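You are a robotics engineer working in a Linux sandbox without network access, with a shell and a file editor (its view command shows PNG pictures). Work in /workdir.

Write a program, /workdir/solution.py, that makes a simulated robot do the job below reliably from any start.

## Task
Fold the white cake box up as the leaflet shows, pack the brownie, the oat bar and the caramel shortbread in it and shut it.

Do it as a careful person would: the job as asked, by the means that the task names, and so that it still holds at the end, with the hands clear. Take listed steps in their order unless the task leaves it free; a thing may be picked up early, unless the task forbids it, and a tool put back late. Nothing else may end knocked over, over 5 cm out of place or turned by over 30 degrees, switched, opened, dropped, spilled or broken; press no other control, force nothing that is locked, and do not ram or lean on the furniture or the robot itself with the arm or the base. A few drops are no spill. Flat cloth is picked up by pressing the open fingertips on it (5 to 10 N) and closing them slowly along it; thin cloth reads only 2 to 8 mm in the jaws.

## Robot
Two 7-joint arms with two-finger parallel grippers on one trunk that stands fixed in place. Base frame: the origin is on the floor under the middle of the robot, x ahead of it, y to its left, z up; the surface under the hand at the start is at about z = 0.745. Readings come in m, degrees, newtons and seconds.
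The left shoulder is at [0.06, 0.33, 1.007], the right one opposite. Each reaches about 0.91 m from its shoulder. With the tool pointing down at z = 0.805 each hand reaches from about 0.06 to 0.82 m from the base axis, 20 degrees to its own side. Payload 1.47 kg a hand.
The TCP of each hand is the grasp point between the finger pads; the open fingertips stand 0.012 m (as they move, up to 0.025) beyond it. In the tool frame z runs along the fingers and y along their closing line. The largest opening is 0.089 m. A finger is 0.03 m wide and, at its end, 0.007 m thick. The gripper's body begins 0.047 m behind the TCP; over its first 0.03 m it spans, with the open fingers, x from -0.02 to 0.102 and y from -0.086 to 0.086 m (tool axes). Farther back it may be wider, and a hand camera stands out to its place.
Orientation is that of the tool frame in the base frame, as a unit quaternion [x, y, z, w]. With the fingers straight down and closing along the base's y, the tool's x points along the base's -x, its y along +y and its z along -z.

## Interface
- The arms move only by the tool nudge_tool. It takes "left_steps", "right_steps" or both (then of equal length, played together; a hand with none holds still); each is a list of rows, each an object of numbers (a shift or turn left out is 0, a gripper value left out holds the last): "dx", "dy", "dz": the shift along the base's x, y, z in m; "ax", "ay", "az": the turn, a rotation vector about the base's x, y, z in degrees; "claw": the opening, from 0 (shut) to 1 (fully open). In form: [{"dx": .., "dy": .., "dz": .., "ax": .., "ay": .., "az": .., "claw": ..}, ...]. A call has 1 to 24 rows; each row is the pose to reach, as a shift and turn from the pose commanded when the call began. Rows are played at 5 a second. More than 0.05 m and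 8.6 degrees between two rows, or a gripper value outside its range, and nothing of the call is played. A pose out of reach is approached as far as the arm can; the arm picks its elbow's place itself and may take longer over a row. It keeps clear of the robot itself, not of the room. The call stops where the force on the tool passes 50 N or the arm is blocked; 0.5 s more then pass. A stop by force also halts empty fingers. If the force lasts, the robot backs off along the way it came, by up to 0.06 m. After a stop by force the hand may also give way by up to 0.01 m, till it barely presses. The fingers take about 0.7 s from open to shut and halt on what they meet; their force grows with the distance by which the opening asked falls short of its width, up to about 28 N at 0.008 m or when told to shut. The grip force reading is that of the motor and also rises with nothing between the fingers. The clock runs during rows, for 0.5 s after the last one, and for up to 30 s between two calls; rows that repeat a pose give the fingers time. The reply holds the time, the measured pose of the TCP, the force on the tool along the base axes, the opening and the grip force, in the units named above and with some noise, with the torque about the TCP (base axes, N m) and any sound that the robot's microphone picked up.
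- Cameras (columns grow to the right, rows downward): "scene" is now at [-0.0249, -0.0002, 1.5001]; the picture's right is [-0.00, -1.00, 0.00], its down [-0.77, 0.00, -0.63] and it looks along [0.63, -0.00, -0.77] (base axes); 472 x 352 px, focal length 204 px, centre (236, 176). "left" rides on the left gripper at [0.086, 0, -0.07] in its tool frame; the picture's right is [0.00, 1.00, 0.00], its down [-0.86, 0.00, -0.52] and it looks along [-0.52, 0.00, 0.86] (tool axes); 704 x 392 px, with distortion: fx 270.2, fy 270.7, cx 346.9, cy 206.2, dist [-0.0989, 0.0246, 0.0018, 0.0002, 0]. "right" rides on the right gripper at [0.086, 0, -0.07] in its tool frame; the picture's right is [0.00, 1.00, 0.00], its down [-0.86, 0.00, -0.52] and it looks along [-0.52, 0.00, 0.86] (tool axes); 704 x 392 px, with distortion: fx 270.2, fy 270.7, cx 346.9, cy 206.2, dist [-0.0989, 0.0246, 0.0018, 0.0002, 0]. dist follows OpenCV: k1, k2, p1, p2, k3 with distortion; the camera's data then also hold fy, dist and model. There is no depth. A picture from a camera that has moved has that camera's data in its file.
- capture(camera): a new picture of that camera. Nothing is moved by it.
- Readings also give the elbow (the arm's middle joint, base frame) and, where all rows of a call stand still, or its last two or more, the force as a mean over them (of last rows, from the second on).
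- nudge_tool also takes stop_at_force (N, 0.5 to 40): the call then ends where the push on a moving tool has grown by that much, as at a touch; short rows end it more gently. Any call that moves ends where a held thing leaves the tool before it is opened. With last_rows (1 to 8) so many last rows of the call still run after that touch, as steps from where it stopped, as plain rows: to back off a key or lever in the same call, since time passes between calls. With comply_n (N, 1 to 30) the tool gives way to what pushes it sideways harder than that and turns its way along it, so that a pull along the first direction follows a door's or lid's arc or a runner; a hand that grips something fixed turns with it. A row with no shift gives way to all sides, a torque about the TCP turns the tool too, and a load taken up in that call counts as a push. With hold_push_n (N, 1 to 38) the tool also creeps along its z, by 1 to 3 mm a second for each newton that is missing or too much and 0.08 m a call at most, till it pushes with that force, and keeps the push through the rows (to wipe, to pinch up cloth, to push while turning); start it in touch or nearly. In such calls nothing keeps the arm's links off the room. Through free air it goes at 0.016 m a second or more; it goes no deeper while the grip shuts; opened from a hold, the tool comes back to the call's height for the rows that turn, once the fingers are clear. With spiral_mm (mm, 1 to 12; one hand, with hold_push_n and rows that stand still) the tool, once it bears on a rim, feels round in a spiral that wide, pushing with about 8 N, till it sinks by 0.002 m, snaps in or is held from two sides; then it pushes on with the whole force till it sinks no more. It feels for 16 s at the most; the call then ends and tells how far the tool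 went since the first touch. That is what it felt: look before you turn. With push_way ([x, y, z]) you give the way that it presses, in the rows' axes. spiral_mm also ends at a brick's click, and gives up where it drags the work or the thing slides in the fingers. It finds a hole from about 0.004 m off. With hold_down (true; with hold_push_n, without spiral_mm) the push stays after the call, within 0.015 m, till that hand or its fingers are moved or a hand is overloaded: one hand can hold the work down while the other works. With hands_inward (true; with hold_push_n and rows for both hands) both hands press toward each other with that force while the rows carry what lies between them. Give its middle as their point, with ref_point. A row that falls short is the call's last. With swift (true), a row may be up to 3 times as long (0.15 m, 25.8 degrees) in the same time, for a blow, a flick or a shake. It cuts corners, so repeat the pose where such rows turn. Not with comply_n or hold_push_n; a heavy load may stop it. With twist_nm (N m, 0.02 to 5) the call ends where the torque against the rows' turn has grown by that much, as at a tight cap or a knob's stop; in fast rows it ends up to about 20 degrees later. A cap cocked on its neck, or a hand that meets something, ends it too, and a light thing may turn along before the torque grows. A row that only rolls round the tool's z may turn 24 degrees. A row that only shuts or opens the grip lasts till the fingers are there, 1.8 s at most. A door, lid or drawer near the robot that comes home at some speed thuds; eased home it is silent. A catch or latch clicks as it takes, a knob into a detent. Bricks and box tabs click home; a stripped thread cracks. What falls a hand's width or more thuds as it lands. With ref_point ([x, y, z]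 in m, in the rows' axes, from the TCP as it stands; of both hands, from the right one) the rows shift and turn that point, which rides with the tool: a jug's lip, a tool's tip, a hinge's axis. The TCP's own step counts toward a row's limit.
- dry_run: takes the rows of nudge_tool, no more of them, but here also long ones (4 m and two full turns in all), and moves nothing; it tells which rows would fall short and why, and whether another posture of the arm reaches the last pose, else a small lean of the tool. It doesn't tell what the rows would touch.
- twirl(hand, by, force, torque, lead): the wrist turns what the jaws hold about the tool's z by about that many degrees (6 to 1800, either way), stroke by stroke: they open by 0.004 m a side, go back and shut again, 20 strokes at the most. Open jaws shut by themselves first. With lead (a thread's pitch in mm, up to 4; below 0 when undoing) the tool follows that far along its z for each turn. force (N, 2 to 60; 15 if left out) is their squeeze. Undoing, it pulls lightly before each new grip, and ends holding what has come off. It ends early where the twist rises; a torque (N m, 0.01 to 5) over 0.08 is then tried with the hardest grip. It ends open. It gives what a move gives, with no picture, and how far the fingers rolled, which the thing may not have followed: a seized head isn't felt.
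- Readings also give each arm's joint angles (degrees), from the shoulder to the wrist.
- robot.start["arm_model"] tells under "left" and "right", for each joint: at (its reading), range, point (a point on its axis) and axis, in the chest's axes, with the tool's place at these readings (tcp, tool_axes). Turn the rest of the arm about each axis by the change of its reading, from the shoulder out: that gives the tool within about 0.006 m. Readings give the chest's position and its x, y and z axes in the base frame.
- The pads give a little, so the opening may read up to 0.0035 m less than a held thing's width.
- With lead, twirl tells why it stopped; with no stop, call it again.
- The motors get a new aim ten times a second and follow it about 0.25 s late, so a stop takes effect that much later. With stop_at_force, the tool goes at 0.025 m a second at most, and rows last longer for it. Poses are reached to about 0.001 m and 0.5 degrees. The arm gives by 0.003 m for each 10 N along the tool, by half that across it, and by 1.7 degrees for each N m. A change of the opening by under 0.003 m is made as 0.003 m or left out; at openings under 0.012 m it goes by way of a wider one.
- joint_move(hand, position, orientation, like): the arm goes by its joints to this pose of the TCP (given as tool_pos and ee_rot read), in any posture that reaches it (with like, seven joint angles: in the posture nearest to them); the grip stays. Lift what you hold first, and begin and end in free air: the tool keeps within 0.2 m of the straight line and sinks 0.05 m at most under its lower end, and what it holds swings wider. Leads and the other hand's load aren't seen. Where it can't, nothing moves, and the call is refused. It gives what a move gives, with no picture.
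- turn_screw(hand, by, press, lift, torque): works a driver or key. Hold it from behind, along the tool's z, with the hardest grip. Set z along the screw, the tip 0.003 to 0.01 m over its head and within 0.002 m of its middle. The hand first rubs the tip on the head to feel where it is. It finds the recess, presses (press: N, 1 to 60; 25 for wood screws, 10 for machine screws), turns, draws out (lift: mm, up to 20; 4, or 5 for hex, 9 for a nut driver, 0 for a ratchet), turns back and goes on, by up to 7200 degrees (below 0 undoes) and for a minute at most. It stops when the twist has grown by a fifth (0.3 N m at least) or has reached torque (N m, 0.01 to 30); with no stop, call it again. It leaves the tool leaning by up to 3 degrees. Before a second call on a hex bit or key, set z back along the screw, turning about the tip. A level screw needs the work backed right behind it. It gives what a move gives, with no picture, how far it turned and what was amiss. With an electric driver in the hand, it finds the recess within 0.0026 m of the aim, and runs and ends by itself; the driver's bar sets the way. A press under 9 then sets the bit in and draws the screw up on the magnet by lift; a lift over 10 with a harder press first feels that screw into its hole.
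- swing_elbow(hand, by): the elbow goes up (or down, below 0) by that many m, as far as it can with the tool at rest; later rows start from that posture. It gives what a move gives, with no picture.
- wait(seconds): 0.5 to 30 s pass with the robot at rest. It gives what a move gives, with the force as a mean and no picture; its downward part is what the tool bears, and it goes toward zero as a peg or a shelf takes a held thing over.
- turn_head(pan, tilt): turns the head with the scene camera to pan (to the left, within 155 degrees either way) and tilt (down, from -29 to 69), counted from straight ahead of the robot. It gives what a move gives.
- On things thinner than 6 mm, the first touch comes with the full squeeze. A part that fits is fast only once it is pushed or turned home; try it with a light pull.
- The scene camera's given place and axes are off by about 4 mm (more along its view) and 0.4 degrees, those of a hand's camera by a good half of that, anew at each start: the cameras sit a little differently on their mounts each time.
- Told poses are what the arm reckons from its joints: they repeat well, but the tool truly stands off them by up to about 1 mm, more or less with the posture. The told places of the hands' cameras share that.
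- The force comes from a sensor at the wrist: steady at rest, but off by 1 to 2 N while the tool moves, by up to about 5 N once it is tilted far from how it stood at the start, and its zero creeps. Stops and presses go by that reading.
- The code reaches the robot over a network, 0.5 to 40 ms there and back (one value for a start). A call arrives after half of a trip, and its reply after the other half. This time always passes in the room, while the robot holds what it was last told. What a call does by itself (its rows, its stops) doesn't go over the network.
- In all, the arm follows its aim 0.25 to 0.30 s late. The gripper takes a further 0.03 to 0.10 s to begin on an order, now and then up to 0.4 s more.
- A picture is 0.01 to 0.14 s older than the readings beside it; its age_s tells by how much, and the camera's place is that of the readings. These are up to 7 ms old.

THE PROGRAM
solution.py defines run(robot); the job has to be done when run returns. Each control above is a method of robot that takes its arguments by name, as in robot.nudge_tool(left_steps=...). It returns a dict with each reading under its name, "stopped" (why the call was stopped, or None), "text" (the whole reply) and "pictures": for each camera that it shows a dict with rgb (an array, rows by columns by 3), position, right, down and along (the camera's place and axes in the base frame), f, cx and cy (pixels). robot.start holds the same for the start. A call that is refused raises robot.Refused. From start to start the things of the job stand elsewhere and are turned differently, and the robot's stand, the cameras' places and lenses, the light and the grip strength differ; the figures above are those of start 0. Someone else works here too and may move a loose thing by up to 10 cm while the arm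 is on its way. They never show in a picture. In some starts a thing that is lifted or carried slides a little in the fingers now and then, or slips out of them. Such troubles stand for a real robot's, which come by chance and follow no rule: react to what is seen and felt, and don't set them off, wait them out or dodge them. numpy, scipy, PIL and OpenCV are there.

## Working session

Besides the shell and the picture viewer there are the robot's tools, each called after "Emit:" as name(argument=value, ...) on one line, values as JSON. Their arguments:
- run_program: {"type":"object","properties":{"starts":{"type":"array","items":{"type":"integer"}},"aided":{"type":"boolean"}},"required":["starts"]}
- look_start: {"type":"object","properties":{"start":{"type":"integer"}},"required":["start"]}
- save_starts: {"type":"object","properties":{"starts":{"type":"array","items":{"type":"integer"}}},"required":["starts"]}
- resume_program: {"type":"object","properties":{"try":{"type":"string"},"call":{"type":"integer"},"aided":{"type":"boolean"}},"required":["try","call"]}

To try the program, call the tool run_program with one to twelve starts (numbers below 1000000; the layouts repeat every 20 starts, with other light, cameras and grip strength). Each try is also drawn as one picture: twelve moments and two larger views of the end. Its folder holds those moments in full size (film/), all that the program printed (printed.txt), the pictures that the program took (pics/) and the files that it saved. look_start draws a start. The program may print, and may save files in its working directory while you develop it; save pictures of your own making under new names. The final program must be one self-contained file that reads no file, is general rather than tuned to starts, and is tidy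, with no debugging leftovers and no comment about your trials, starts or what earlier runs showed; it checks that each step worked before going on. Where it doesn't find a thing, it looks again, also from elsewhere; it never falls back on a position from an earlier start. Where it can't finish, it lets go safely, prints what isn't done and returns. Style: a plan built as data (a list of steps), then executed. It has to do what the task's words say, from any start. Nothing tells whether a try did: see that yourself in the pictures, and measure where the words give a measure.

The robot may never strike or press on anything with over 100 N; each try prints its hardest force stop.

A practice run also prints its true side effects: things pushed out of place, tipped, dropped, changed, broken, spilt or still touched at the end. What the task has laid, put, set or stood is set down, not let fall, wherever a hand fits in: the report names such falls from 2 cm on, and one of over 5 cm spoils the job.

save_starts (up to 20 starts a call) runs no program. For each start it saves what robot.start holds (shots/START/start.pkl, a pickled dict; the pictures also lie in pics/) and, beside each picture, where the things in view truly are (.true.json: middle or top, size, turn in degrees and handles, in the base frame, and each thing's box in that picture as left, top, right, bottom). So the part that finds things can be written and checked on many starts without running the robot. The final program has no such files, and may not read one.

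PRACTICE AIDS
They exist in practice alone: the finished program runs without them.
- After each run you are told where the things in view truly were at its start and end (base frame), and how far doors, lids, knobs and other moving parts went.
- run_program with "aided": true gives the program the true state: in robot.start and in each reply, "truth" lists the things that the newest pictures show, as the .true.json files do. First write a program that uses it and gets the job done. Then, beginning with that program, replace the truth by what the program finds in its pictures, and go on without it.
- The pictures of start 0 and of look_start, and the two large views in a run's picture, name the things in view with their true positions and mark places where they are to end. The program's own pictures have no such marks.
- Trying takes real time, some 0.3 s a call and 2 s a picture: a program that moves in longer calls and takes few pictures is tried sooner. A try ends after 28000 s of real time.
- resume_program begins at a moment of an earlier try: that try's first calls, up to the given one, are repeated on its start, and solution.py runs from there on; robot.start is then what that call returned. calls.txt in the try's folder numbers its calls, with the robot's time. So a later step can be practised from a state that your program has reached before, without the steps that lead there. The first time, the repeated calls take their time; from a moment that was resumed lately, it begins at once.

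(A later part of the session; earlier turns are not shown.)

```bash
cd /workdir; for r in 039 042 043 045 047 048 049 050 051 052; do d=$(ls -d runs/${r}_start* | head -1); echo "#### $d"; head -3 $d/calls.txt | cut -c1-150; awk '/^def run/{f=1} f' $d/solution.py; done
```

```text
#### runs/039_start2
1 5.8 s joint_move
2 9.6 s joint_move
3 9.6 s capture
def run(robot):
    g=Rig(robot); g.snap('left'); g.snap('right'); g.frame_truth(); g.w['right']=0; g.w['left']=0
    h='left'; g.show=('BW','lid','LF')
    at=lambda *a,**k:tuck_at(g,*a,**k)
    g.go(left=[at(92,12,0,0,pull=3),at(97,14,0,0,pull=3)]); g.say('up',h)
    g.go(left=[at(b,14,0,0) for b in (90,80,70,60,50,42)]); g.say('back',h)
    g.go(left=[at(42,14,0,w) for w in(10,20,40,60)]+[at(42,14,0,60,80)]); g.say('free',h); g.snap(h)
    for sx in (1,-1):
        bw,lam=g.T['back wall']['now'],g.T['lid']['now']
        wing(g,h,sx,bw,lam); g.snap(h)
        if sx>0:
            o,e,n=lid_frame(bw,lam)
            g.go(left=[g.P(o+e*270+[40,0,0]+n*30,aim(-e,n+[1,0,0]),60),g.P(o+e*270+[-100,0,0],aim(-e,[1,0,0]),60)]); g.snap(h)
    g.snap('scene'); g.snap('right')
#### runs/042_start2
1 5.8 s joint_move
2 9.6 s joint_move
3 9.6 s capture
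def run(robot):
    g=Rig(robot); g.snap('left'); g.snap('right'); g.frame_truth(); g.w['right']=0; g.w['left']=60
    h='left'; g.snap('scene')
    for sx in (1,-1):
        wing(g,h,sx); g.snap(h); g.snap('scene'); print(g.A, g.last['left_joint angles'])
        if sx>0:
            o,e,n=lid_frame(g.A['back wall'],g.A['lid'])
            g.go(left=[g.P(o+e*260,aim(-e,n),60),g.P(o+e*250+[-120,0,0],aim(-e,[-1,0,0]),60)]); g.snap(h); g.snap('right'); g.frame_truth(); g.snap('scene'); print(g.last['left_joint angles'])
    g.snap('scene'); g.snap('right')
#### runs/043_start2
1 5.8 s joint_move
2 9.6 s joint_move
3 9.6 s capture
def run(robot):
    g=Rig(robot); g.snap('left'); g.snap('right'); g.frame_truth(); g.w['right']=0; g.w['left']=60
    h='left'; g.snap('scene'); g.say('pin','right')
    unpin(g,'right',30); pin2(g,'right',(0,30),rot('x',25)*down(0),29,(2.5,0))
    for sx in (1,-1):
        wing(g,h,sx,1); g.snap(h); g.snap('scene'); print(g.A, g.last['left_joint angles'])
        if sx>0:
            o,e,n=lid_frame(g.A['back wall'],g.A['lid'])
            g.go(left=[g.P(o+e*260,aim(-e,n),60),g.P(o+e*250+[-120,0,0],aim(-e,[-1,0,0]),60)]); g.hold('right',29,(-2.5,0)); g.snap(h); g.snap('right'); g.frame_truth(); g.snap('scene'); print(g.last['left_joint angles'])
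    g.snap('scene'); g.snap('right')
#### runs/045_start2
1 5.8 s joint_move
2 9.6 s joint_move
3 9.6 s capture
def run(robot):
    g=Rig(robot); g.snap('left'); g.snap('right'); g.frame_truth(); g.w['right']=0; g.w['left']=40
    h='left'; g.snap('scene'); g.show=('BW','lid','LF','LLW','RLW','LBE','RBE')
    def push(b,l,s,el,off=0):
        o,e,n=lid_frame(b,l)
        return g.P(o+e*s-n*(1.5+off),rot('x',el-90)*down(0),0,(0,7,0))
    g.go(left=[g.P([0,350,230],rot('x',-50)*down(0),0),push(15,20,155,14,10)]); g.say('behind',h); g.snap(h)
    for part in (((15,22,152,14),(25,30,125,24)),((35,35,90,33),(47,38,55,42)),((60,40,35,46),(75,42,35,48)),((90,45,35,52),),((90,52,35,55),(90,60,35,58)),((90,66,35,60),(90,72,35,62))):
        g.go(left=[push(*p) for p in part],step=8); g.snap('scene'); g.say(f'{part[-1]}',h); print('    R',g.force('right'))
    g.snap('right'); g.snap(h)
#### runs/047_start2
1 5.8 s joint_move
2 9.6 s joint_move
3 9.6 s capture
def run(robot):
    g=Rig(robot); g.snap('left'); g.snap('right'); g.frame_truth(); g.w['right']=0; g.w['left']=0
    h='left'; g.show=('BW','lid','LF')
    at=lambda *a,**k:tuck_at(g,*a,**k)
    for c in range(2):
        g.go(left=[at(b,12,0,0,pull=3) for b in ((40,50,60,70,80,90) if c else ())+(94,99)]); g.say('up',h)
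        g.go(left=[at(b,12,0,0,pull=3) for b in (90,80,70,60,50,40,32)]); g.say('back',h)
    g.go(left=[at(32,12,0,w) for w in(10,20,40,60)]+[at(32,12,0,60,70)]); g.say('free',h); g.snap(h)
    unpin(g,'right',30); pin2(g,'right',(0,25),rot('x',28)*down(0),29,(2.5,0))
    for sx in (1,-1):
        g.snap('scene'); wing(g,h,sx,1); g.snap(h); g.snap('scene')
        if sx>0:
            o,e,n=lid_frame(g.A['back wall'],g.A['lid'])
            g.go(left=[g.P(o+e*260,aim(-e,n),60),g.P(o+e*250+[-120,0,0],aim(-e,[-1,0,0]),60)]); g.hold('right',29,(-2.5,0)); g.snap(h); g.snap('right'); g.frame_truth(); print(g.last['left_joint angles'])
    g.hold('right',25); g.snap('right'); g.frame_truth()
    g.show=('BW','lid','LF','LLW','RLW','LBE','RBE')
    bw,lam=g.A['back wall'],g.A['lid']; o,e,n=lid_frame(bw,lam)
    g.go(left=[g.P(o+e*270+[-60,0,0],aim(-e,n),60),at(bw,lam,0,60,96),at(bw,lam,0,60,24)]+[at(bw,lam,0,w,24) for w in(45,30,15,3,0,0)]); g.say('gripped',h)
    g.go(left=[at(bw,lam,a,0,24,1) for a in range(10,107,6)]); g.say('twist',h); g.snap('scene')
    g.go(left=[at(bw,lam,a,0,24,1) for a in range(100,49,-6)]); g.say('back',h)
    g.go(left=[at(bw,lam,50,w,24) for w in(10,20,40)]+[at(bw,lam,50,40,90)]); g.say('free',h); g.snap(h); g.snap('scene')
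    unpin(g,'right',100); g.snap('right'); g.frame_truth()
    rb=rot('x',55)*down(0)
    g.go(right=[g.P([0,-130,100],rb,0),g.P([0,-110,32],rb,0),g.P([0,-98,32],rb,0)]); g.say('backstop','right')
    g.go(left=[g.P([0,350,230],rot('x',-50)*down(0),0),push_lid(g,18,12,160,14,10)]); g.say('behind',h); g.snap(h)
    for part in (((20,14,155,14),(32,18,125,24)),((45,22,90,33),(57,25,65,42)),((68,27,45,46),(80,28,40,48)),((90,32,40,50),),((90,40,40,52),(90,50,40,55)),((90,60,40,58),(90,72,40,62))):
        why=g.go(left=[push_lid(g,*p) for p in part],step=8,stop_at_force=12); g.snap('scene'); g.say(f'{part[-1]}',h); print('    R',g.force('right'))
        if why: break
    g.snap('right'); g.snap(h)
#### runs/048_start2
1 5.8 s joint_move
2 9.6 s joint_move
3 9.6 s capture
def run(robot):
    g=Rig(robot); g.snap('left'); g.snap('right'); g.frame_truth(); g.w['right']=0; g.w['left']=0
    h='left'; g.show=('BW','lid','LF')
    at=lambda *a,**k:tuck_at(g,*a,**k)
    g.w['left']=60; g.hold('right',29,(3.5,0)); g.snap('right'); g.frame_truth()
    for sx in (1,-1):
        g.snap('scene'); wing(g,h,sx,1); g.snap(h); g.snap('scene')
        if sx>0:
            o,e,n=lid_frame(g.A['back wall'],g.A['lid'])
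            g.go(left=[g.P(o+e*260,aim(-e,n),60),g.P(o+e*250+[-120,0,0],aim(-e,[-1,0,0]),60)]); g.hold('right',29,(-3.5,0)); g.snap(h); g.snap('right'); g.frame_truth(); print(g.last['left_joint angles'])
    g.hold('right',25); g.snap('right'); g.frame_truth()
    g.show=('BW','lid','LF','LLW','RLW','LBE','RBE')
    bw,lam=g.A['back wall'],g.A['lid']; o,e,n=lid_frame(bw,lam)
    g.go(left=[g.P(o+e*270+[-60,0,0],aim(-e,n),60),at(bw,lam,0,60,96),at(bw,lam,0,60,24)]+[at(bw,lam,0,w,24) for w in(45,30,15,3,0,0)]); g.say('gripped',h)
    g.go(left=[at(bw,lam,a,0,24,1) for a in range(10,107,6)]); g.say('twist',h); g.snap('scene')
    g.go(left=[at(bw,lam,a,0,24,1) for a in range(100,49,-6)]); g.say('back',h)
    g.go(left=[at(bw,lam,50,w,24) for w in(10,20,40)]+[at(bw,lam,50,40,90)]); g.say('free',h); g.snap(h); g.snap('scene')
    unpin(g,'right',100); g.snap('right'); g.frame_truth()
    rb=rot('x',55)*down(0)
    g.go(right=[g.P([0,-130,100],rb,0),g.P([0,-110,32],rb,0),g.P([0,-98,32],rb,0)]); g.say('backstop','right')
    g.go(left=[g.P([0,350,230],rot('x',-50)*down(0),0),push_lid(g,18,12,160,14,10)]); g.say('behind',h); g.snap(h)
    for part in (((20,14,155,14),(32,18,125,24)),((45,22,90,33),(57,25,65,42)),((68,27,45,46),(80,28,40,48)),((90,32,40,50),),((90,40,40,52),(90,50,40,55)),((90,60,40,58),(90,72,40,62))):
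        why=g.go(left=[push_lid(g,*p) for p in part],step=8,stop_at_force=12); g.snap('scene'); g.say(f'{part[-1]}',h); print('    R',g.force('right'))
        if why: break
    g.snap('right'); g.snap(h)
#### runs/049_start2
1 5.8 s joint_move
2 9.6 s joint_move
3 9.6 s capture
def run(robot):
    g=Rig(robot); g.snap('left'); g.snap('right'); g.frame_truth(); g.w['right']=0; g.w['left']=0
    g.show=('BW','lid','LF','LLW','RLW')
    rb=rot('x',62)*down(0)
    def say(t): g.snap('scene'); g.snap('right'); g.say(t,'left'); g.say('     R','right')
    g.go(right=[g.P([0,-125,40],rb,0),g.P([0,-135,110],rb,0)]); say('away')
    def on(psi,a,rad=34,off=0):
        hinge=np.array([91.6-174*cs(psi)[0],52.5+174*cs(psi)[1]]); c,s=cs(a-psi)
        q=hinge+rad*np.array([-c,-s])+(1.5+off)*np.array([-s,c])
        return g.P([0,*q],rb,0)
    for part in ((48,60,70),(80,90),(100,108)):
        why=g.go(right=[on(19,a) for a in part],step=6,stop_at_force=10); say(str(part))
    for l in (76,80,83):
        g.go(left=[push_lid(g,90,l,40,62+(l-72)/2)],step=3,stop_at_force=10); say(f'l {l}')
    g.go(right=[g.P([0,-110,90],rb,0)]); say('off')
#### runs/050_start2
1 5.8 s joint_move
2 9.6 s joint_move
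3 9.6 s capture
def run(robot):
    g=Rig(robot); g.snap('left'); g.snap('right'); g.frame_truth(); g.w['right']=0; g.w['left']=0
    g.show=('BW','lid','LF','LLW','RLW')
    rb=rot('x',62)*down(0)
    def say(t): g.snap('scene'); g.snap('right'); g.say(t,'left'); g.say('     R','right')
    r2=rot('x',25)*down(0)
    g.go(right=[g.P([0,-100,110],r2,0),g.P([0,-65,90],r2,0)]); say('above')
    for z in (72,64,58,54,51):
        g.go(right=[g.P([0,-68,z],r2,0)],step=3,stop_at_force=10); say(f'z {z}')
    p,r=g.cmd['left']; g.go(left=[(p+[0,20,60],r,0)]); say('left off')
    g.go(right=[g.P([0,-68,62],r2,0)],step=2); say('right up')
    g.go(right=[g.P([0,-80,120],r2,0)]); say('right off')
    robot.wait(seconds=10); say('later')
#### runs/051_start2
1 3.7 s joint_move
2 7.4 s joint_move
3 10.2 s nudge_tool
def run(robot):
    g=Rig(robot); g.frame_truth(); g.show=()
    T=dict(g.T)
    h='right'
    g.jump(h,(np.array([500,-240,950.]),down(0),FULL),like=[30,20,0,90,0,70,30])
    g.jump('left',(np.array([450,300,1000.]),down(0),FULL),like=[20,20,0,90,0,70,0])
    for name,W,shorts in (('brownie',55,(0,-1,1,2)),('oat bar',45,(1,2,3)),('caramel shortbread',42,(1,2,3,4))):
        t=T[name]; c=np.array(t['centre'])*1000; az=(t['yaw']+90)%180-90
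        print(name,t['size'],t['yaw'])
        r=down(az)
        at=lambda z,w:(np.array([c[0],c[1],753+z+tip_reach(W)]),r,w)
        g.go(right=[at(80,W+16)]); g.snap(h); g.go(right=[at(7,W+16)])
        for s in shorts:
            g.go(right=[at(7,W+6)]*2); a=g.last['right_grasp_force']
            g.go(right=[at(7,W-s)]*4); L=g.last; print(' short',s,'w',L['right_gripper_width']*1000,'grip',a,L['right_grasp_force'],L['right_force'])
            g.go(right=[at(17,W-s)]*4,step=3); L=g.last; g.snap(h); print('    up w',L['right_gripper_width']*1000,'grip',L['right_grasp_force'],L['right_force'],g.T[name]['centre'])
            g.go(right=[at(7,W-s)]*2,step=3)
        g.go(right=[at(7,W+16)]*2+[at(80,W+16)])
#### runs/052_start0
1 4.1 s joint_move
2 6.2 s joint_move
3 6.3 s capture
def run(robot):
    g=Rig(robot); g.frame_truth(); g.show=()
    D=[]
    def rec(tag,cams):
        D.append(dict(tag=tag,pics={c:g.snap(c) for c in cams},truth=dict(g.T),last={k:v for k,v in g.last.items() if k!='pictures'}))
    D.append(dict(tag='start',pics=robot.start['pictures'],truth=dict(g.T),last={k:v for k,v in g.last.items() if k!='pictures'}))
    g.jump('left',(np.array([470,400,1020.]),down(90),FULL),like=[10,0,0,110,0,70,-80])
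    g.jump('right',(np.array([470,-300,1020.]),down(-90),FULL),like=[10,0,0,110,0,70,100])
    rec('wide',('left','right','scene')); g.frame_truth()
    g.go(left=[g.P([0,117,170],down(0),0)],right=[g.P([0,-117,170],down(0),0)])
    rec('hover',('left','right'))
    pickle.dump(D,open('data.pkl','wb'))
```

```bash
cd /workdir; cat t1.py; cat runs/049_start2/printed.txt | tail -40; cat runs/050_start2/printed.txt | tail -30; ls runs/050_start2 runs/050_start2/pics | head -40
```

```text
from vt import *
ims=[]
for s in (0,3,5,7,8,10,12,13,14,17,19,6):
    D=pickle.load(open(f'runs/052_start{s}/data.pkl','rb')); tp=truth_pose({**D[1]['truth'],**D[2]['truth']})
    b=dict(zip(POSE,tp)); W=mkviews(D[1],HANDS)+mkviews(D[2]); V=W+mkviews(D[0]); M={k:np.zeros(6) for k in('left','right','scene')}
    b=adjust(V,b,POSE,M); t=time.time()
    T=Table(V,b); p1=T.best_place(FOLDING_PRINT); p2=T.best_place(CLOSING_PRINT); way=T.way([b[k] for k in POSE],p1)
    print(s,np.array([b[k] for k in POSE])-tp,'edge',T.edge,np.array(p1),T.crowding(FOLDING_PRINT,p1),np.array(p2),T.crowding(CLOSING_PRINT,p2),way[10]-way[0],round(time.time()-t,1))
    im=cv2.cvtColor(np.clip(T.room*6,0,200).astype(np.uint8),cv2.COLOR_GRAY2BGR)
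    for pose,fp,c in((tp,FLAT_PRINT,(255,0,0)),(way[14],FLAT_PRINT,(0,160,0)),(p1,FOLDING_PRINT,(0,0,255))):
        i,j=T.cell(place(fp,*pose)).T; im[i,j]=c
    im[int((T.edge-160)/4)]=(0,255,255); ims.append(im[::-1,::-1].copy())
sheet(ims,'view/a.png',4,1.5)
frame [505.3 150.7 745. ] -0.31
away tip [ 0.4 63.3 63.7] err [-0.4 -0.2  0.3] F [0.6 0.9 3.9] w 0.0 BW=90 LLW=90 lid=70 LF=48 RLW=90 | [ 0 -1  1] 0 t0 
     R tip [  -0.1 -134.5  110. ] err [0.  0.5 0.1] F [-0.6 -0.1  0.1] w 0.0 BW=90 LLW=90 lid=70 LF=48 RLW=90 | [ 0 -1  1] 0 t0 
(48, 60, 70) tip [-0.2 64.  63. ] err [-1.   0.5 -0.4] F [0.4 1.4 1.9] w 0.0 BW=90 LLW=90 lid=74 LF=64 RLW=90 | [ 0 -1  1] 0 t0 
     R tip [  0.5 -95.9  83.2] err [ 0.6 -0.4 -0.4] F [-0.5 -1.5  0.6] w 0.0 BW=90 LLW=90 lid=74 LF=64 RLW=90 | [ 0 -1  1] 0 t0 
(80, 90) tip [-0.2 64.3 63.3] err [-1.   0.8 -0.1] F [-0.2  2.4  2.2] w 0.0 BW=88 LLW=90 lid=76 LF=81 RLW=90 | [ 0 -1  1] 0 t0 
     R tip [  0.2 -85.9  77.3] err [ 0.3 -0.5 -0.1] F [-0.8 -2.7  0.7] w 0.0 BW=88 LLW=90 lid=76 LF=81 RLW=90 | [ 0 -1  1] 0 t0 
(100, 108) tip [ 0.  64.8 63.6] err [-0.8  1.2  0.2] F [0.1 3.3 2.6] w 0.0 BW=86 LLW=90 lid=77 LF=99 RLW=90 | [0 0 1] 0 t0 
     R tip [  0.8 -76.4  74.7] err [ 0.9 -1.3 -0.4] F [-1.1 -3.7  0.8] w 0.0 BW=86 LLW=90 lid=77 LF=99 RLW=90 | [0 0 1] 0 t0 
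l 76 tip [ 0.4 61.2 63.2] err [0.4 1.7 2.6] F [-1.4  4.7  7.8] w 0.0 BW=89 LLW=90 lid=74 LF=105 RLW=90 | [0 0 1] 0 t0 
     R tip [  1.2 -76.8  74. ] err [ 1.3 -1.7 -1.1] F [-1.1 -4.2 -0.3] w 0.0 BW=89 LLW=90 lid=74 LF=105 RLW=90 | [0 0 1] 0 t0 
l 80 tip [ 0.3 60.1 62.9] err [0.3 1.3 4.8] F [-2.5  5.1 12.8] w 0.0 BW=90 LLW=90 lid=74 LF=107 RLW=90 | [1 0 1] 0 t0 
     R tip [  1.4 -77.3  73.3] err [ 1.4 -2.2 -1.7] F [-0.6 -4.  -1.5] w 0.0 BW=90 LLW=90 lid=74 LF=107 RLW=90 | [1 0 1] 0 t0 
l 83 tip [ 0.9 59.8 62.4] err [0.9 1.3 6.2] F [-4.6  4.8 17.8] w 0.0 BW=90 LLW=90 lid=74 LF=107 RLW=90 | [1 0 1] 0 t0 
     R tip [  1.4 -77.6  72.9] err [ 1.4 -2.4 -2.1] F [-0.3 -3.8 -2.2] w 0.0 BW=90 LLW=90 lid=74 LF=107 RLW=90 | [1 0 1] 0 t0 
off tip [ 0.8 58.6 58.7] err [0.7 0.1 2.5] F [1.4 1.6 5.6] w 0.0 BW=90 LLW=90 lid=82 LF=95 RLW=90 | [1 0 1] 0 t0 
     R tip [  -0.3 -108.9   89.5] err [-0.3  1.1 -0.5] F [-0.8  0.2  0.2] w 0.0 BW=90 LLW=90 lid=82 LF=95 RLW=90 | [1 0 1] 0 t0 
frame [505.8 151.  745. ] 0.0
above tip [ 0.6 58.5 58.2] err [-0.1  0.  -0.1] F [1.  1.3 5.8] w 0.0 BW=90 LLW=90 lid=83 LF=95 RLW=90 | [0 0 1] 0 t0 
     R tip [  1.  -65.7  90.6] err [ 1.1 -0.7  0.6] F [-0.7 -0.1  0.3] w 0.0 BW=90 LLW=90 lid=83 LF=95 RLW=90 | [0 0 1] 0 t0 
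z 72 tip [ 0.3 58.2 57.9] err [-0.4 -0.3 -0.4] F [1.3 1.3 4.7] w 0.0 BW=90 LLW=90 lid=84 LF=94 RLW=90 | [-1  0  1] 0 t0 
     R tip [  1.  -68.6  72.2] err [ 1.1 -0.6  0.2] F [-0.5  0.   0.1] w 0.0 BW=90 LLW=90 lid=84 LF=94 RLW=90 | [-1  0  1] 0 t0 
z 64 tip [-0.8 58.2 56.6] err [-1.4 -0.3 -1.7] F [1.4 0.7 2.8] w 0.0 BW=90 LLW=90 lid=87 LF=93 RLW=90 | [-1  0  1] 0 t0 
     R tip [  0.2 -68.7  64. ] err [ 0.3 -0.7  0. ] F [-0.7 -0.1  0.1] w 0.0 BW=90 LLW=90 lid=87 LF=93 RLW=90 | [-1  0  1] 0 t0 
z 58 tip [-1.1 58.1 56. ] err [-1.7 -0.4 -2.3] F [0.7 0.5 1.7] w 0.0 BW=90 LLW=90 lid=89 LF=91 RLW=90 | [-1  0  1] 0 t0 
     R tip [  0.8 -68.7  58.8] err [ 0.9 -0.7  0.8] F [-0.6 -0.1  0.8] w 0.0 BW=90 LLW=90 lid=89 LF=91 RLW=90 | [-1  0  1] 0 t0 
z 54 tip [-1.2 58.1 55.7] err [-1.8 -0.4 -2.6] F [0.2 0.8 0.6] w 0.0 BW=90 LLW=90 lid=90 LF=90 RLW=90 | [-1  0  1] 0 t0 
     R tip [  0.9 -68.5  54.7] err [ 1.  -0.5  0.7] F [-0.5  0.2  1.1] w 0.0 BW=90 LLW=90 lid=90 LF=90 RLW=90 | [-1  0  1] 0 t0 
z 51 tip [-1.  58.1 55.9] err [-1.6 -0.4 -2.4] F [0.2 0.7 0.7] w 0.0 BW=90 lid=92 LF=89 RLW=90 | [-1  0  1] 0 t0 
     R tip [  0.9 -68.5  51.7] err [ 1.  -0.5  0.7] F [-0.6  0.2  1.2] w 0.0 BW=90 lid=92 LF=89 RLW=90 | [-1  0  1] 0 t0 
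left off tip [ -0.8  78.5 115.6] err [-1.5  0.  -2.7] F [0.2 0.6 0.3] w 0.0 BW=90 lid=92 LF=89 RLW=90 | [-1  0  1] 0 t0 
     R tip [  0.8 -68.6  51.8] err [ 0.9 -0.6  0.8] F [-0.8  0.   0.6] w 0.0 BW=90 lid=92 LF=89 RLW=90 | [-1  0  1] 0 t0 
right up tip [ -1.2  78.4 115.4] err [-1.8 -0.1 -2.9] F [0.1 0.3 0.4] w 0.0 BW=90 lid=92 LF=88 RLW=90 | [-1  0  1] 0 t0 
     R tip [  0.6 -69.   62.3] err [ 0.7 -1.   0.3] F [-0.6 -0.1  0. ] w 0.0 BW=90 lid=92 LF=88 RLW=90 | [-1  0  1] 0 t0 
right off tip [ -1.2  78.4 115.5] err [-1.8 -0.1 -2.8] F [0.1 0.5 0.6] w 0.0 BW=90 lid=92 LF=88 RLW=90 | [-1  0  1] 0 t0 
     R tip [ -0.3 -80.8 119.8] err [-0.2 -0.8 -0.2] F [-0.8 -0.2  0.1] w 0.0 BW=90 lid=92 LF=88 RLW=90 | [-1  0  1] 0 t0 
later tip [ -1.2  78.4 115.5] err [-1.8 -0.1 -2.8] F [0.1 0.5 0.6] w 0.0 BW=90 lid=92 LF=88 RLW=90 | [-1  0  1] 0 t0 
     R tip [ -0.3 -80.8 119.8] err [-0.2 -0.8 -0.2] F [-0.8 -0.2  0.1] w 0.0 BW=90 lid=92 LF=88 RLW=90 | [-1  0  1] 0 t0 
runs/050_start2:
calls.txt
film
film.png
pics
printed.txt
solution.py

runs/050_start2/pics:
367_right.json
367_right.png
368_left.json
368_left.png
369_right.json
369_right.png
371_scene.json
371_scene.png
372_right.json
372_right.png
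374_scene.json
374_scene.png
375_right.json
375_right.png
377_scene.json
377_scene.png
378_right.json
378_right.png
380_scene.json
380_scene.png
381_right.json
381_right.png
383_scene.json
383_scene.png
384_right.json
384_right.png
386_scene.json
386_scene.png
387_right.json
387_right.png
389_scene.json
```

```bash
cd /workdir; for r in 034 035 036 037; do d=$(ls -d runs/${r}_start* | head -1); echo "#### $d"; awk '/^def run/{f=1} f' $d/solution.py | head -22; done; cat runs/038_start2/printed.txt | cut -c1-170; cat runs/033_start2/printed.txt | cut -c1-170;  cat runs/048_start2/printed.txt | cut -c1-170
```

```text
#### runs/034_start2
def run(robot):
    g=Rig(robot); g.snap('left'); g.snap('right'); g.frame_truth(); g.w['right']=70; g.w['left']=0
    h='left'
    g.go(left=[g.P([-100,130,120],down(110),0)],right=[g.P([30,-88,120],down(-90),0)])
    pin(g,'right',(30,-60),22,push=(0,2),lean=3)
    ear(g,h,-1,1,150,1,1,-25)
    g.go(left=[g.P([50,130,120],down(-110),0)])
    ear(g,h,1,1,150,1,1,-25)
    g.go(left=[g.P([0,380,100],down(90),0)]); g.snap(h); g.frame_truth()
    g.hold('right',24,(0,5))
    g.show=None
    r=rot('x',1.5)*down(90)
    lift(Plane(g,h,(10,316.5),(0,1),r,0,(-15,0,0)),44.5,N=11,end=45)
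    p=Plane(g,h,(10,91.6),(0,1),r,0,(-15,0,0))
    p.go([(275,2),(264,2)],step=4); p.meas('under')
    for part in ((7,10,14),(20,30),(40,50,60),(70,80,90),(100,)):
        p.go([(262*cs(a)[0],262*cs(a)[1]-12) for a in part],step=15); p.meas(f'arc {part}')
    p.go([(262*cs(a)[0],262*cs(a)[1]-12) for a in range(90,40,-10)]+[(220,200),(220,280)],step=25); p.meas('free'); g.snap(h); g.snap('scene'); g.snap('right'); print(g.angles())
#### runs/035_start2
def run(robot):
    g=Rig(robot); g.snap('left'); g.snap('right'); g.frame_truth(); g.w['right']=0; g.w['left']=0
    h='left'; g.show=('BW','lid','LF','LBE','RBE')
    unpin(g,'right',100)
    pin2(g,'right',(0,0),rot('x',20)*down(0),24,(0,5))
    r=rot('x',1.5)*down(90)
    p=Plane(g,h,(0,142.6),(0,1),r,0,(-15,0,0)); L=218.5
    lift(p,L,N=9,end=22)
    p.go([(L+6,2),(L-3,2)],step=4); p.meas('under')
    for part in ((8,12,16,20),(25,30,35),(45,55)):
        p.go([(L*cs(a)[0]+1.5*cs(a)[1]-2.5,L*cs(a)[1]-14) for a in part],step=10); p.meas(f'arc {part}')
    p.go([(L*cs(a)[0]+3,L*cs(a)[1]-14) for a in (45,35,25)]+[(L+10,80),(L+10,160)],step=25); p.meas('free')
    g.snap(h); lam=g.T['lid']['now']
    def at(bw,lam,tuck,w,rad=22,pull=0):
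        o,e,n=lid_frame(bw,lam); t=e*cs(tuck)[0]+n*cs(tuck)[1]
        return g.P(o+e*(174+pull)+t*rad,aim(-t,[1,0,0]),w)
    g.go(left=[at(0,lam,0,60,80)]); g.say('before',h); g.snap(h)
    g.go(left=[at(0,lam,0,60)]+[at(0,lam,0,w) for w in(45,30,15,3,0,0)]); g.say('gripped',h)
    for part in ((5,10,15,20),(30,40,50),(60,70,80,88)):
        g.go(left=[at(b,lam,-b/8,0,pull=1.5) for b in part]); g.say(f'bw {part}',h)
    g.go(left=[at(b,lam,0,0) for b in (80,70,60,50,45)]); g.say('back',h)
    g.go(left=[at(45,lam,0,w) for w in(10,20,40)]+[at(45,lam,0,40,80)]); g.say('free',h); g.snap(h); g.snap('scene'); g.snap('right')
#### runs/036_start2
def run(robot):
    g=Rig(robot); g.snap('left'); g.snap('right'); g.frame_truth(); g.w['right']=0; g.w['left']=0
    h='left'; g.show=('BW','lid','LF','LBE','RBE')
    r=rot('x',1.5)*down(90)
    p=Plane(g,h,(0,142.6),(0,1),r,0,(-15,0,0)); L=218.5
    L=lift(p,L,N=9,end=22,release=False)
    for part in ((26,30),(34,38),(44,50),(58,)):
        p.go([((L-np.interp(a,(22,40),(5,2)))*cs(a)[0],(L-np.interp(a,(22,40),(5,2)))*cs(a)[1]-np.interp(a,(28,50),(0,14))) for a in part],step=10); p.meas(f'arc {part}')
    p.go([(L*cs(a)[0]+3,L*cs(a)[1]-14) for a in (45,35,25)]+[(L+10,80),(L+10,160)],step=25); p.meas('free')
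    g.snap(h); lam=g.T['lid']['now']; assert lam>20
    def at(bw,lam,tuck,w,rad=22,pull=0):
        o,e,n=lid_frame(bw,lam); t=e*cs(tuck)[0]+n*cs(tuck)[1]
        return g.P(o+e*(174+pull)+t*rad,aim(-t,[1,0,0]),w)
    g.go(left=[at(0,lam,0,60,80)]); g.say('before',h); g.snap(h)
    g.go(left=[at(0,lam,0,60)]+[at(0,lam,0,w) for w in(45,30,15,3,0,0)]); g.say('gripped',h)
    for part in ((5,10,15,20),(30,40,50),(60,70,80,88)):
        g.go(left=[at(b,lam,-b/8,0,pull=1.5) for b in part]); g.say(f'bw {part}',h)
    g.go(left=[at(b,lam,0,0) for b in (80,70,60,50,45)]); g.say('back',h)
    g.go(left=[at(45,lam,0,w) for w in(10,20,40)]+[at(45,lam,0,40,80)]); g.say('free',h); g.snap(h); g.snap('scene'); g.snap('right')
#### runs/037_start2
def run(robot):
    g=Rig(robot); g.snap('left'); g.snap('right'); g.frame_truth(); g.w['right']=0; g.w['left']=0
    h='left'; g.show=('BW','lid','LF','LBE','RBE')
    r=rot('x',1.5)*down(90)
    p=Plane(g,h,(0,142.6),(0,1),r,0,(-15,0,0)); L=218.5
    L=lift(p,L,N=9,end=22,release=False)
    pt=lambda a,d,dz:((L-d)*cs(a)[0],(L-d)*cs(a)[1]+dz)
    p.go([pt(26,5,0),pt(30,4,0)],step=10); p.meas('30')
    p.go([pt(34,3,0),pt(38,2,0)],step=10); p.meas('38')
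    p.go([pt(42,0,-2)],step=10); p.meas('42')
    p.go([pt(a,-3,-6) for a in (36,28,20)]+[(L+15,60),(L+15,130)],step=25); p.meas('free')
    g.snap(h); lam=g.T['lid']['now']; assert lam>10
    def at(bw,lam,tuck,w,rad=22,pull=0):
        o,e,n=lid_frame(bw,lam); t=e*cs(tuck)[0]+n*cs(tuck)[1]
        return g.P(o+e*(174+pull)+t*rad,aim(-t,[1,0,0]),w)
    t0=35-lam
    g.go(left=[at(0,lam,t0,60,80)]); g.say('before',h); g.snap(h)
    g.go(left=[at(0,lam,t0,60)]+[at(0,lam,t0,w) for w in(45,30,15,3,0,0)]); g.say('gripped',h)
    for part in ((5,10,15,20),(30,40,50),(60,70,80,88)):
        g.go(left=[at(b,lam,max(0,t0-b),0,pull=3) for b in part]); g.say(f'bw {part}',h)
    g.go(left=[at(b,lam,0,0) for b in (80,70,60,50,45)]); g.say('back',h)
    g.go(left=[at(45,lam,0,w) for w in(10,20,40)]+[at(45,lam,0,40,80)]); g.say('free',h); g.snap(h); g.snap('scene'); g.snap('right')
frame [513.6 149.  745. ] -0.25
gripped tip [-106.9  129.6   34.4] err [-0.4 -0.2  0.5] F [0.7 0.9 2.2] w 3.2 LBE=-25 LS=89 | [0 0 1] 0 t0 
twist tip [-69.5  46.4  35.3] err [1.6 1.4 0.8] F [3.3 2.2 1.4] w 3.5 LBE=157 LS=89 | [-1  0  1] 0 t0 
twist tip [-69.6  47.2  35.3] err [1.4 2.2 0.8] F [3.4 3.3 1.3] w 3.5 LBE=157 LS=89 | [-2  1  2] 0 t0 
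twist tip [-69.5  46.4  35.1] err [1.6 1.5 0.7] F [2.5 3.3 0.5] w 4.1 LBE=157 LS=89 | [-1  1  2] 0 t0 
twist tip [-69.8  46.2  35.4] err [1.4 1.2 0.9] F [2.4 3.3 1. ] w 3.5 LBE=157 LS=90 | [-2  1  2] 0 t0 
free tip [-43.5  90.8 104.2] err [-1.1 -0.7 -1.1] F [-0.1  0.3  0.2] w 24.1 LBE=87 LS=90 | [-2  1  1] 0 t0 
gripped tip [105.8 129.3  34.5] err [-0.9 -0.6  0.7] F [-0.8  2.1  2.3] w 4.3 RBE=-29 RS=89 | [-2  2  1] 0 t0 
  NOTE ['stopped in row 7 (left hand): the held thing left the tool; the commanded pose is now the measured one']
twist tip [67.1 51.7 33.4] err [-4.1  6.4 -1. ] F [-10.4  11.    4. ] w 4.1 RBE=155 RS=88 | [-2  1  1] 1 t0 
twist tip [67.2 51.  33.6] err [-4.   5.6 -0.9] F [-8.5 10.6  3.9] w 3.5 RBE=155 RS=88 | [-2  1  1] 1 t0 
twist tip [67.7 50.4 33.7] err [-3.4  5.1 -0.8] F [-8.4 10.1  3.6] w 3.5 RBE=156 RS=88 | [-2  1  1] 1 t0 
twist tip [67.7 49.9 33.7] err [-3.5  4.7 -0.8] F [-7.1 10.3  3.2] w 3.5 RBE=156 RS=88 | [-1  1  1] 0 t0 
free tip [ 42.9  91.3 106. ] err [ 0.3 -0.1  0.7] F [0.1 0.3 0.3] w 24.1 RBE=86 RS=89 | [-1  1  1] 0 t0 
 hold 2 tip [2.9 3.2 3.5] err [ 2.6  2.8 -2.7] F [-0.7 -4.8 24.4] w 0.0 RBE=86 RS=89 | [-3  4  1] 0 t0 
frame [510.5 152.6 745. ] -0.19
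loaded 2 [215.9   0. ] [8.7 1.1] LBE=87 RBE=86 | [0 0 1] 0 t0 
arc [201.7  79.5] [11.2  3.4] BW=4 LBE=87 lid=17 LF=4 RBE=86 | [ 0 -1  1] 0 t0 
42 [162.6 143.1] [3.9 2.3] BW=2 LBE=87 lid=38 LF=4 RBE=86 | [ 0 -1  1] 0 t0 
free [231.2 130. ] [ 0.3 -0.1] LBE=87 lid=10 LF=1 RBE=86 | [ 0 -1  1] 0 t0 
before tip [ -0.6 383.4  73.2] err [-0.7  0.3  0. ] F [-0.   0.5  0.7] w 60.3 LBE=87 lid=10 LF=1 RBE=86 | [0 0 1] 0 t0 
gripped tip [  0.2 333.   44.1] err [0.3 0.7 0. ] F [-0.5  0.5  1.3] w 5.5 LBE=87 lid=12 LF=10 RBE=86 | [0 0 1] 0 t0 
bw (5, 10, 15, 20) tip [ -0.3 307.  117.5] err [-0.2 -3.8 -2.3] F [ 1.2 -4.2 -2.7] w 3.2 BW=13 LBE=87 lid=19 LF=-1 RBE=86 | [0 0 1] 0 t0 
bw (30, 40, 50) tip [ -0.6 220.5 210.8] err [-0.6 -1.7 -2.8] F [ 0.2 -2.6 -5.4] w 3.2 BW=43 LBE=87 lid=20 LF=-2 RBE=86 | [-1  1  1] 0 t0 
bw (60, 70, 80, 88) tip [  0.5  64.4 249.5] err [0.3 0.4 0.4] F [ 2.   0.9 -1.9] w 3.2 BW=76 LBE=89 lid=26 LF=-2 RBE=88 | [0 1 1] 0 t0 
back tip [  0.2 240.6 201.6] err [0.1 2.1 2.7] F [-0.6  2.5  3.5] w 3.2 BW=31 LBE=88 lid=28 LF=-2 RBE=88 | [0 1 1] 0 t0 
free tip [ -0.  271.6 246. ] err [-0.1  0.  -0.9] F [0.3 0.2 0.5] w 40.0 BW=22 LBE=88 lid=12 RBE=88 | [-1  1  1] 0 t0 
frame [513.2 146.6 745. ] -0.16
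above tip [-55.6 -83.6  80.1] err [-0.4 -1.6  0.2] F [0.3 0.1 0.5] w 0.0 FW=90 IW=121 LS=88 RS=88 WT=52 | [-1  2  2] 0 t0 
start tip [ 35.3 -84.4  19.8] err [-1.1  2.6  0.3] F [-0.5  0.1 -0.1] w 12.5 FW=90 IW=121 LS=88 RS=88 WT=52 | [-1  2  2] 0 t0 
    grip 3.7
low tip [ 36.1 -87.1  11.4] err [-1.7  1.2 -1.6] F [-1.3 -0.9  3. ] w 17.1 FW=90 IW=122 LS=88 RS=88 WT=47 | [ 0 -3  1] 0 t0 
    grip 2.0
pinch tip [ 36.1 -86.7  10.4] err [-1.7  1.6 -2.8] F [-0.9 -0.1  0.8] w 9.3 FW=91 IW=122 LS=88 RS=88 WT=58 | [-1  2  3] 0 t1 
    grip 21.6
near tip [-55.5 -83.3  60.3] err [-0.4 -1.3  0.3] F [0.4 0.2 0.8] w 0.0 FW=90 IW=121 LS=88 RS=88 WT=59 | [0 2 3] 0 t1 
 hold 2 tip [-55.  -83.8  56.4] err [-0.2 -1.6 -3.7] F [-0.3  0.5 14.4] w 0.0 FW=90 IW=120 LS=88 RS=88 WT=60 | [0 1 3] 0 t1 
 hold 1 tip [-54.9 -83.6  56.3] err [-0.2  0.4 -0.3] F [ 0.   0.  24.9] w 0.0 FW=90 IW=119 LS=88 RS=88 WT=60 | [0 1 2] 0 t1 
 hold 2 tip [-55.  -83.5  55.9] err [-0.3  0.3 -0.5] F [-0.5 -0.4 35.9] w 0.0 FW=90 IW=117 LS=88 RS=88 WT=63 | [0 1 2] 0 t0 
w 3 tip [ 36.7 -87.2  10.5] err [-1.4  1.3 -2.6] F [ 2.3 -1.1  0.2] w 9.3 FW=90 IW=104 LS=89 RS=89 WT=77 | [0 1 2] 0 t0 
    grip 13.6
  NOTE ['heard: click, click']
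w 6 tip [ 36.5 -87.3  10.4] err [-1.5  1.2 -2.7] F [1.8 0.4 0.3] w 9.6 FW=90 IW=99 LS=89 RS=89 WT=81 | [0 1 2] 0 t0 
    grip 9.0
off tip [-49.7  60.1 100.5] err [0.2 0.1 0.5] F [0.4 0.9 0.7] w 0.0 FW=90 IW=99 LS=89 RS=89 WT=81 | [0 1 2] 0 t0 
open tip [ 36.4 -87.   12. ] err [-1.8  1.4 -2. ] F [-0.4  0.1  0.1] w 40.0 FW=90 IW=99 LS=89 RS=89 WT=80 | [0 1 2] 0 t0 
free tip [ 37.3 -87.  116.8] err [-2.1  1.4 -2.7] F [-0.1 -0.2 -0.6] w 70.5 FW=90 IW=99 LS=89 RS=89 WT=80 | [0 1 2] 0 t0 
frame [509.8 155.4 745. ] -0.16
 hold 1 tip [ 4.7 27.2  3.8] err [0.1 0.1 0. ] F [-4.  -1.4 29.9] w 0.0 BW=28 lid=12 LF=-1 | [0 0 1] 0 t0 
frame [509.8 155.4 745. ] -0.16
gripped tip [118.4 241.1 112.7] err [0.6 2.1 1.1] F [1.2 1.6 1.3] w 2.9 BW=28 LF=-1 | [0 0 1] 0 t0 
twist tip [ 61.2 221.3 134.4] err [0.5 0.9 0.5] F [2.4 0.6 0.6] w 3.2 BW=26 lid=15 LF=-1 RLW=125 | [0 1 1] 0 t0 
off tip [132.4 276.2 141.7] err [0.7 1.8 0.3] F [-0.1  0.5  0.9] w 44.4 BW=27 lid=13 LF=-1 RLW=62 | [0 1 1] 0 t0 
beside tip [127.6 238.8 120.7] err [ 0.6  0.6 -0.1] F [-0.1  0.3  0.8] w 44.4 BW=27 lid=13 LF=-1 RLW=62 | [0 1 1] 0 t0 
130 tip [ 75.5 232.9 122.3] err [ 1.8  1.  -0.3] F [4.4 0.6 0.4] w 29.6 BW=27 lid=13 LF=-1 RLW=127 | [0 1 1] 0 t0 
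pinch tip [ 61.3 240.2 114.1] err [1.5 1.3 0.6] F [3.6 1.5 1.7] w 7.5 BW=29 lid=11 LF=-1 RLW=172 | [0 1 1] 0 t0 
free tip [100.2 323.6 182.8] err [ 0.3 -0.7 -0.5] F [-0.1 -0.3  0.5] w 44.7 BW=27 lid=12 LF=-1 RLW=90 | [0 1 1] 0 t0 
 hold 3 tip [ 4.8 27.7  3.7] err [-0.1  0.4 -0.1] F [ 3.1  1.  29.3] w 0.0 BW=27 lid=12 LF=-1 | [0 1 1] 0 t0 
frame [509.8 156.  745. ] 0.0
[-115.8, 86.1, 99.7, 113.5, -31.2, 95.7, -175.2]
gripped tip [-117.4  242.3  108.4] err [ 0.2  1.1 -0.3] F [-1.   1.3  1.6] w 3.2 BW=27 lid=12 LF=-1 | [0 0 1] 0 t0 
twist tip [-62.  222.9 131.1] err [-1.2 -0.1 -0.3] F [-6.1  1.   1.1] w 3.2 BW=26 LLW=126 lid=14 LF=-1 | [0 0 1] 0 t0 
off tip [-131.1  278.3  136.9] err [ 0.5  1.2 -0.7] F [0.  0.5 0.9] w 42.3 BW=27 LLW=63 lid=12 LF=-1 | [0 0 1] 0 t0 
beside tip [-126.2  240.7  117.8] err [0.6 0.3 0.1] F [-0.1  0.6  0.8] w 42.3 BW=27 LLW=63 lid=12 LF=-1 | [0 0 1] 0 t0 
130 tip [-74.9 234.4 119.6] err [-1.2  0.2 -0.3] F [-4.7  1.   1.1] w 29.3 BW=26 LLW=128 lid=13 LF=-1 | [0 0 1] 0 t0 
pinch tip [-60.5 241.9 110.9] err [-0.7  0.8  0.3] F [-5.1  1.6  2. ] w 7.5 BW=27 LLW=172 lid=11 LF=-0 | [0 0 1] 0 t0 
free tip [-99.9 329.4 177.6] err [ 0.   1.4 -0.9] F [-0.2  0.4  0.6] w 44.4 BW=26 LLW=90 lid=11 | [0 0 1] 0 t0 
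 hold 2 tip [ 4.6 26.9  3.7] err [-0.3  0.   0.1] F [-0.1 -1.2 26.2] w 0.0 BW=26 LLW=90 lid=11 | [-1  0  1] 0 t0 
frame [509.4 155.8 745. ] -0.17
gripped tip [ -0.2 297.1 142.2] err [-0.1  1.7 -0.6] F [-0.8  1.7  1.6] w 3.2 BW=26 LBE=88 LLW=90 lid=11 RBE=88 | [0 0 1] 0 t0 
twist tip [ -0.2 258.9 142.8] err [-0.3  0.5 -0.4] F [-2.1 -0.   0. ] w 4.9 BW=21 LBE=88 LLW=90 lid=16 LF=99 RBE=88 | [0 0 1] 0 t0 
back tip [ -0.1 278.2 152.5] err [-0.   0.6 -0.3] F [ 0.9 -1.4 -0.7] w 3.2 BW=25 LBE=88 LLW=90 lid=12 LF=51 RBE=88 | [0 0 1] 0 t0 
free tip [ -0.4 282.1 217.3] err [-0.4  0.9 -0.9] F [-0.2  0.3  0.2] w 40.0 BW=25 LBE=88 LLW=90 lid=11 LF=49 RBE=88 | [0 0 1] 0 t0 
frame [505.4 153.4 745. ] -0.32
backstop tip [ -0.2 -97.7  31.7] err [-0.2  0.3 -0.3] F [-0.5 -0.3  0.4] w 0.0 LLW=90 lid=11 LF=48 RLW=90 | [0 0 1] 0 t0 
behind tip [ -0.4 287.   80.3] err [-0.4  0.9 -0.2] F [-0.2  0.5  0.7] w 0.0 LLW=90 lid=11 LF=48 RLW=90 | [0 0 1] 0 t0 
(32, 18, 125, 24) tip [ -0.4 220.3 116.8] err [-0.3  1.2 -0.2] F [-0.2  0.9  0.5] w 0.0 BW=36 LBE=88 LLW=90 lid=13 LF=48 RLW=90 | [0 0 1] 0 t0 
    R [-0.8  0.1  0.4]
(57, 25, 65, 42) tip [ -0.2 135.7 103.9] err [-0.2  1.2  0.6] F [-0.   1.3  0.5] w 0.0 BW=58 LBE=88 LLW=90 lid=20 LF=48 RBE=88 RLW=90 | [ 1 -2  2] 0 t0 
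    R [-0.7 -0.5  0.2]
(80, 28, 40, 48) tip [-0.6 95.9 86.2] err [-0.5  1.3  0.6] F [0.3 1.8 0.9] w 0.0 BW=80 LBE=89 LLW=90 lid=22 LF=48 RBE=89 RLW=90 | [ 0 -2  1] 0 t0 
    R [-0.8 -1.  -0.2]
(90, 32, 40, 50) tip [-0.2 78.3 82.6] err [-0.1  1.3 -0.2] F [0.2 2.1 0.6] w 0.0 BW=90 LBE=90 LLW=90 lid=24 RBE=90 RLW=90 | [ 0 -2  2] 0 t0 
    R [-0.7 -1.5 -0.1]
(90, 50, 40, 55) tip [ 0.9 69.3 76.4] err [0.9 1.7 1. ] F [-0.6  2.5  3.4] w 0.0 BW=90 LBE=90 LLW=90 lid=42 RBE=90 RLW=90 | [ 0 -2  1] 0 t0 
    R [-0.6 -1.6 -0.2]
(90, 72, 40, 62) tip [ 0.8 60.8 63.5] err [0.8 0.7 0.5] F [0.4 2.9 4. ] w 0.0 BW=90 LBE=90 LLW=90 lid=71 LF=48 RBE=90 RLW=90 | [ 0 -2  1] 0 t0 
    R [-0.7 -2.2  0. ]
```

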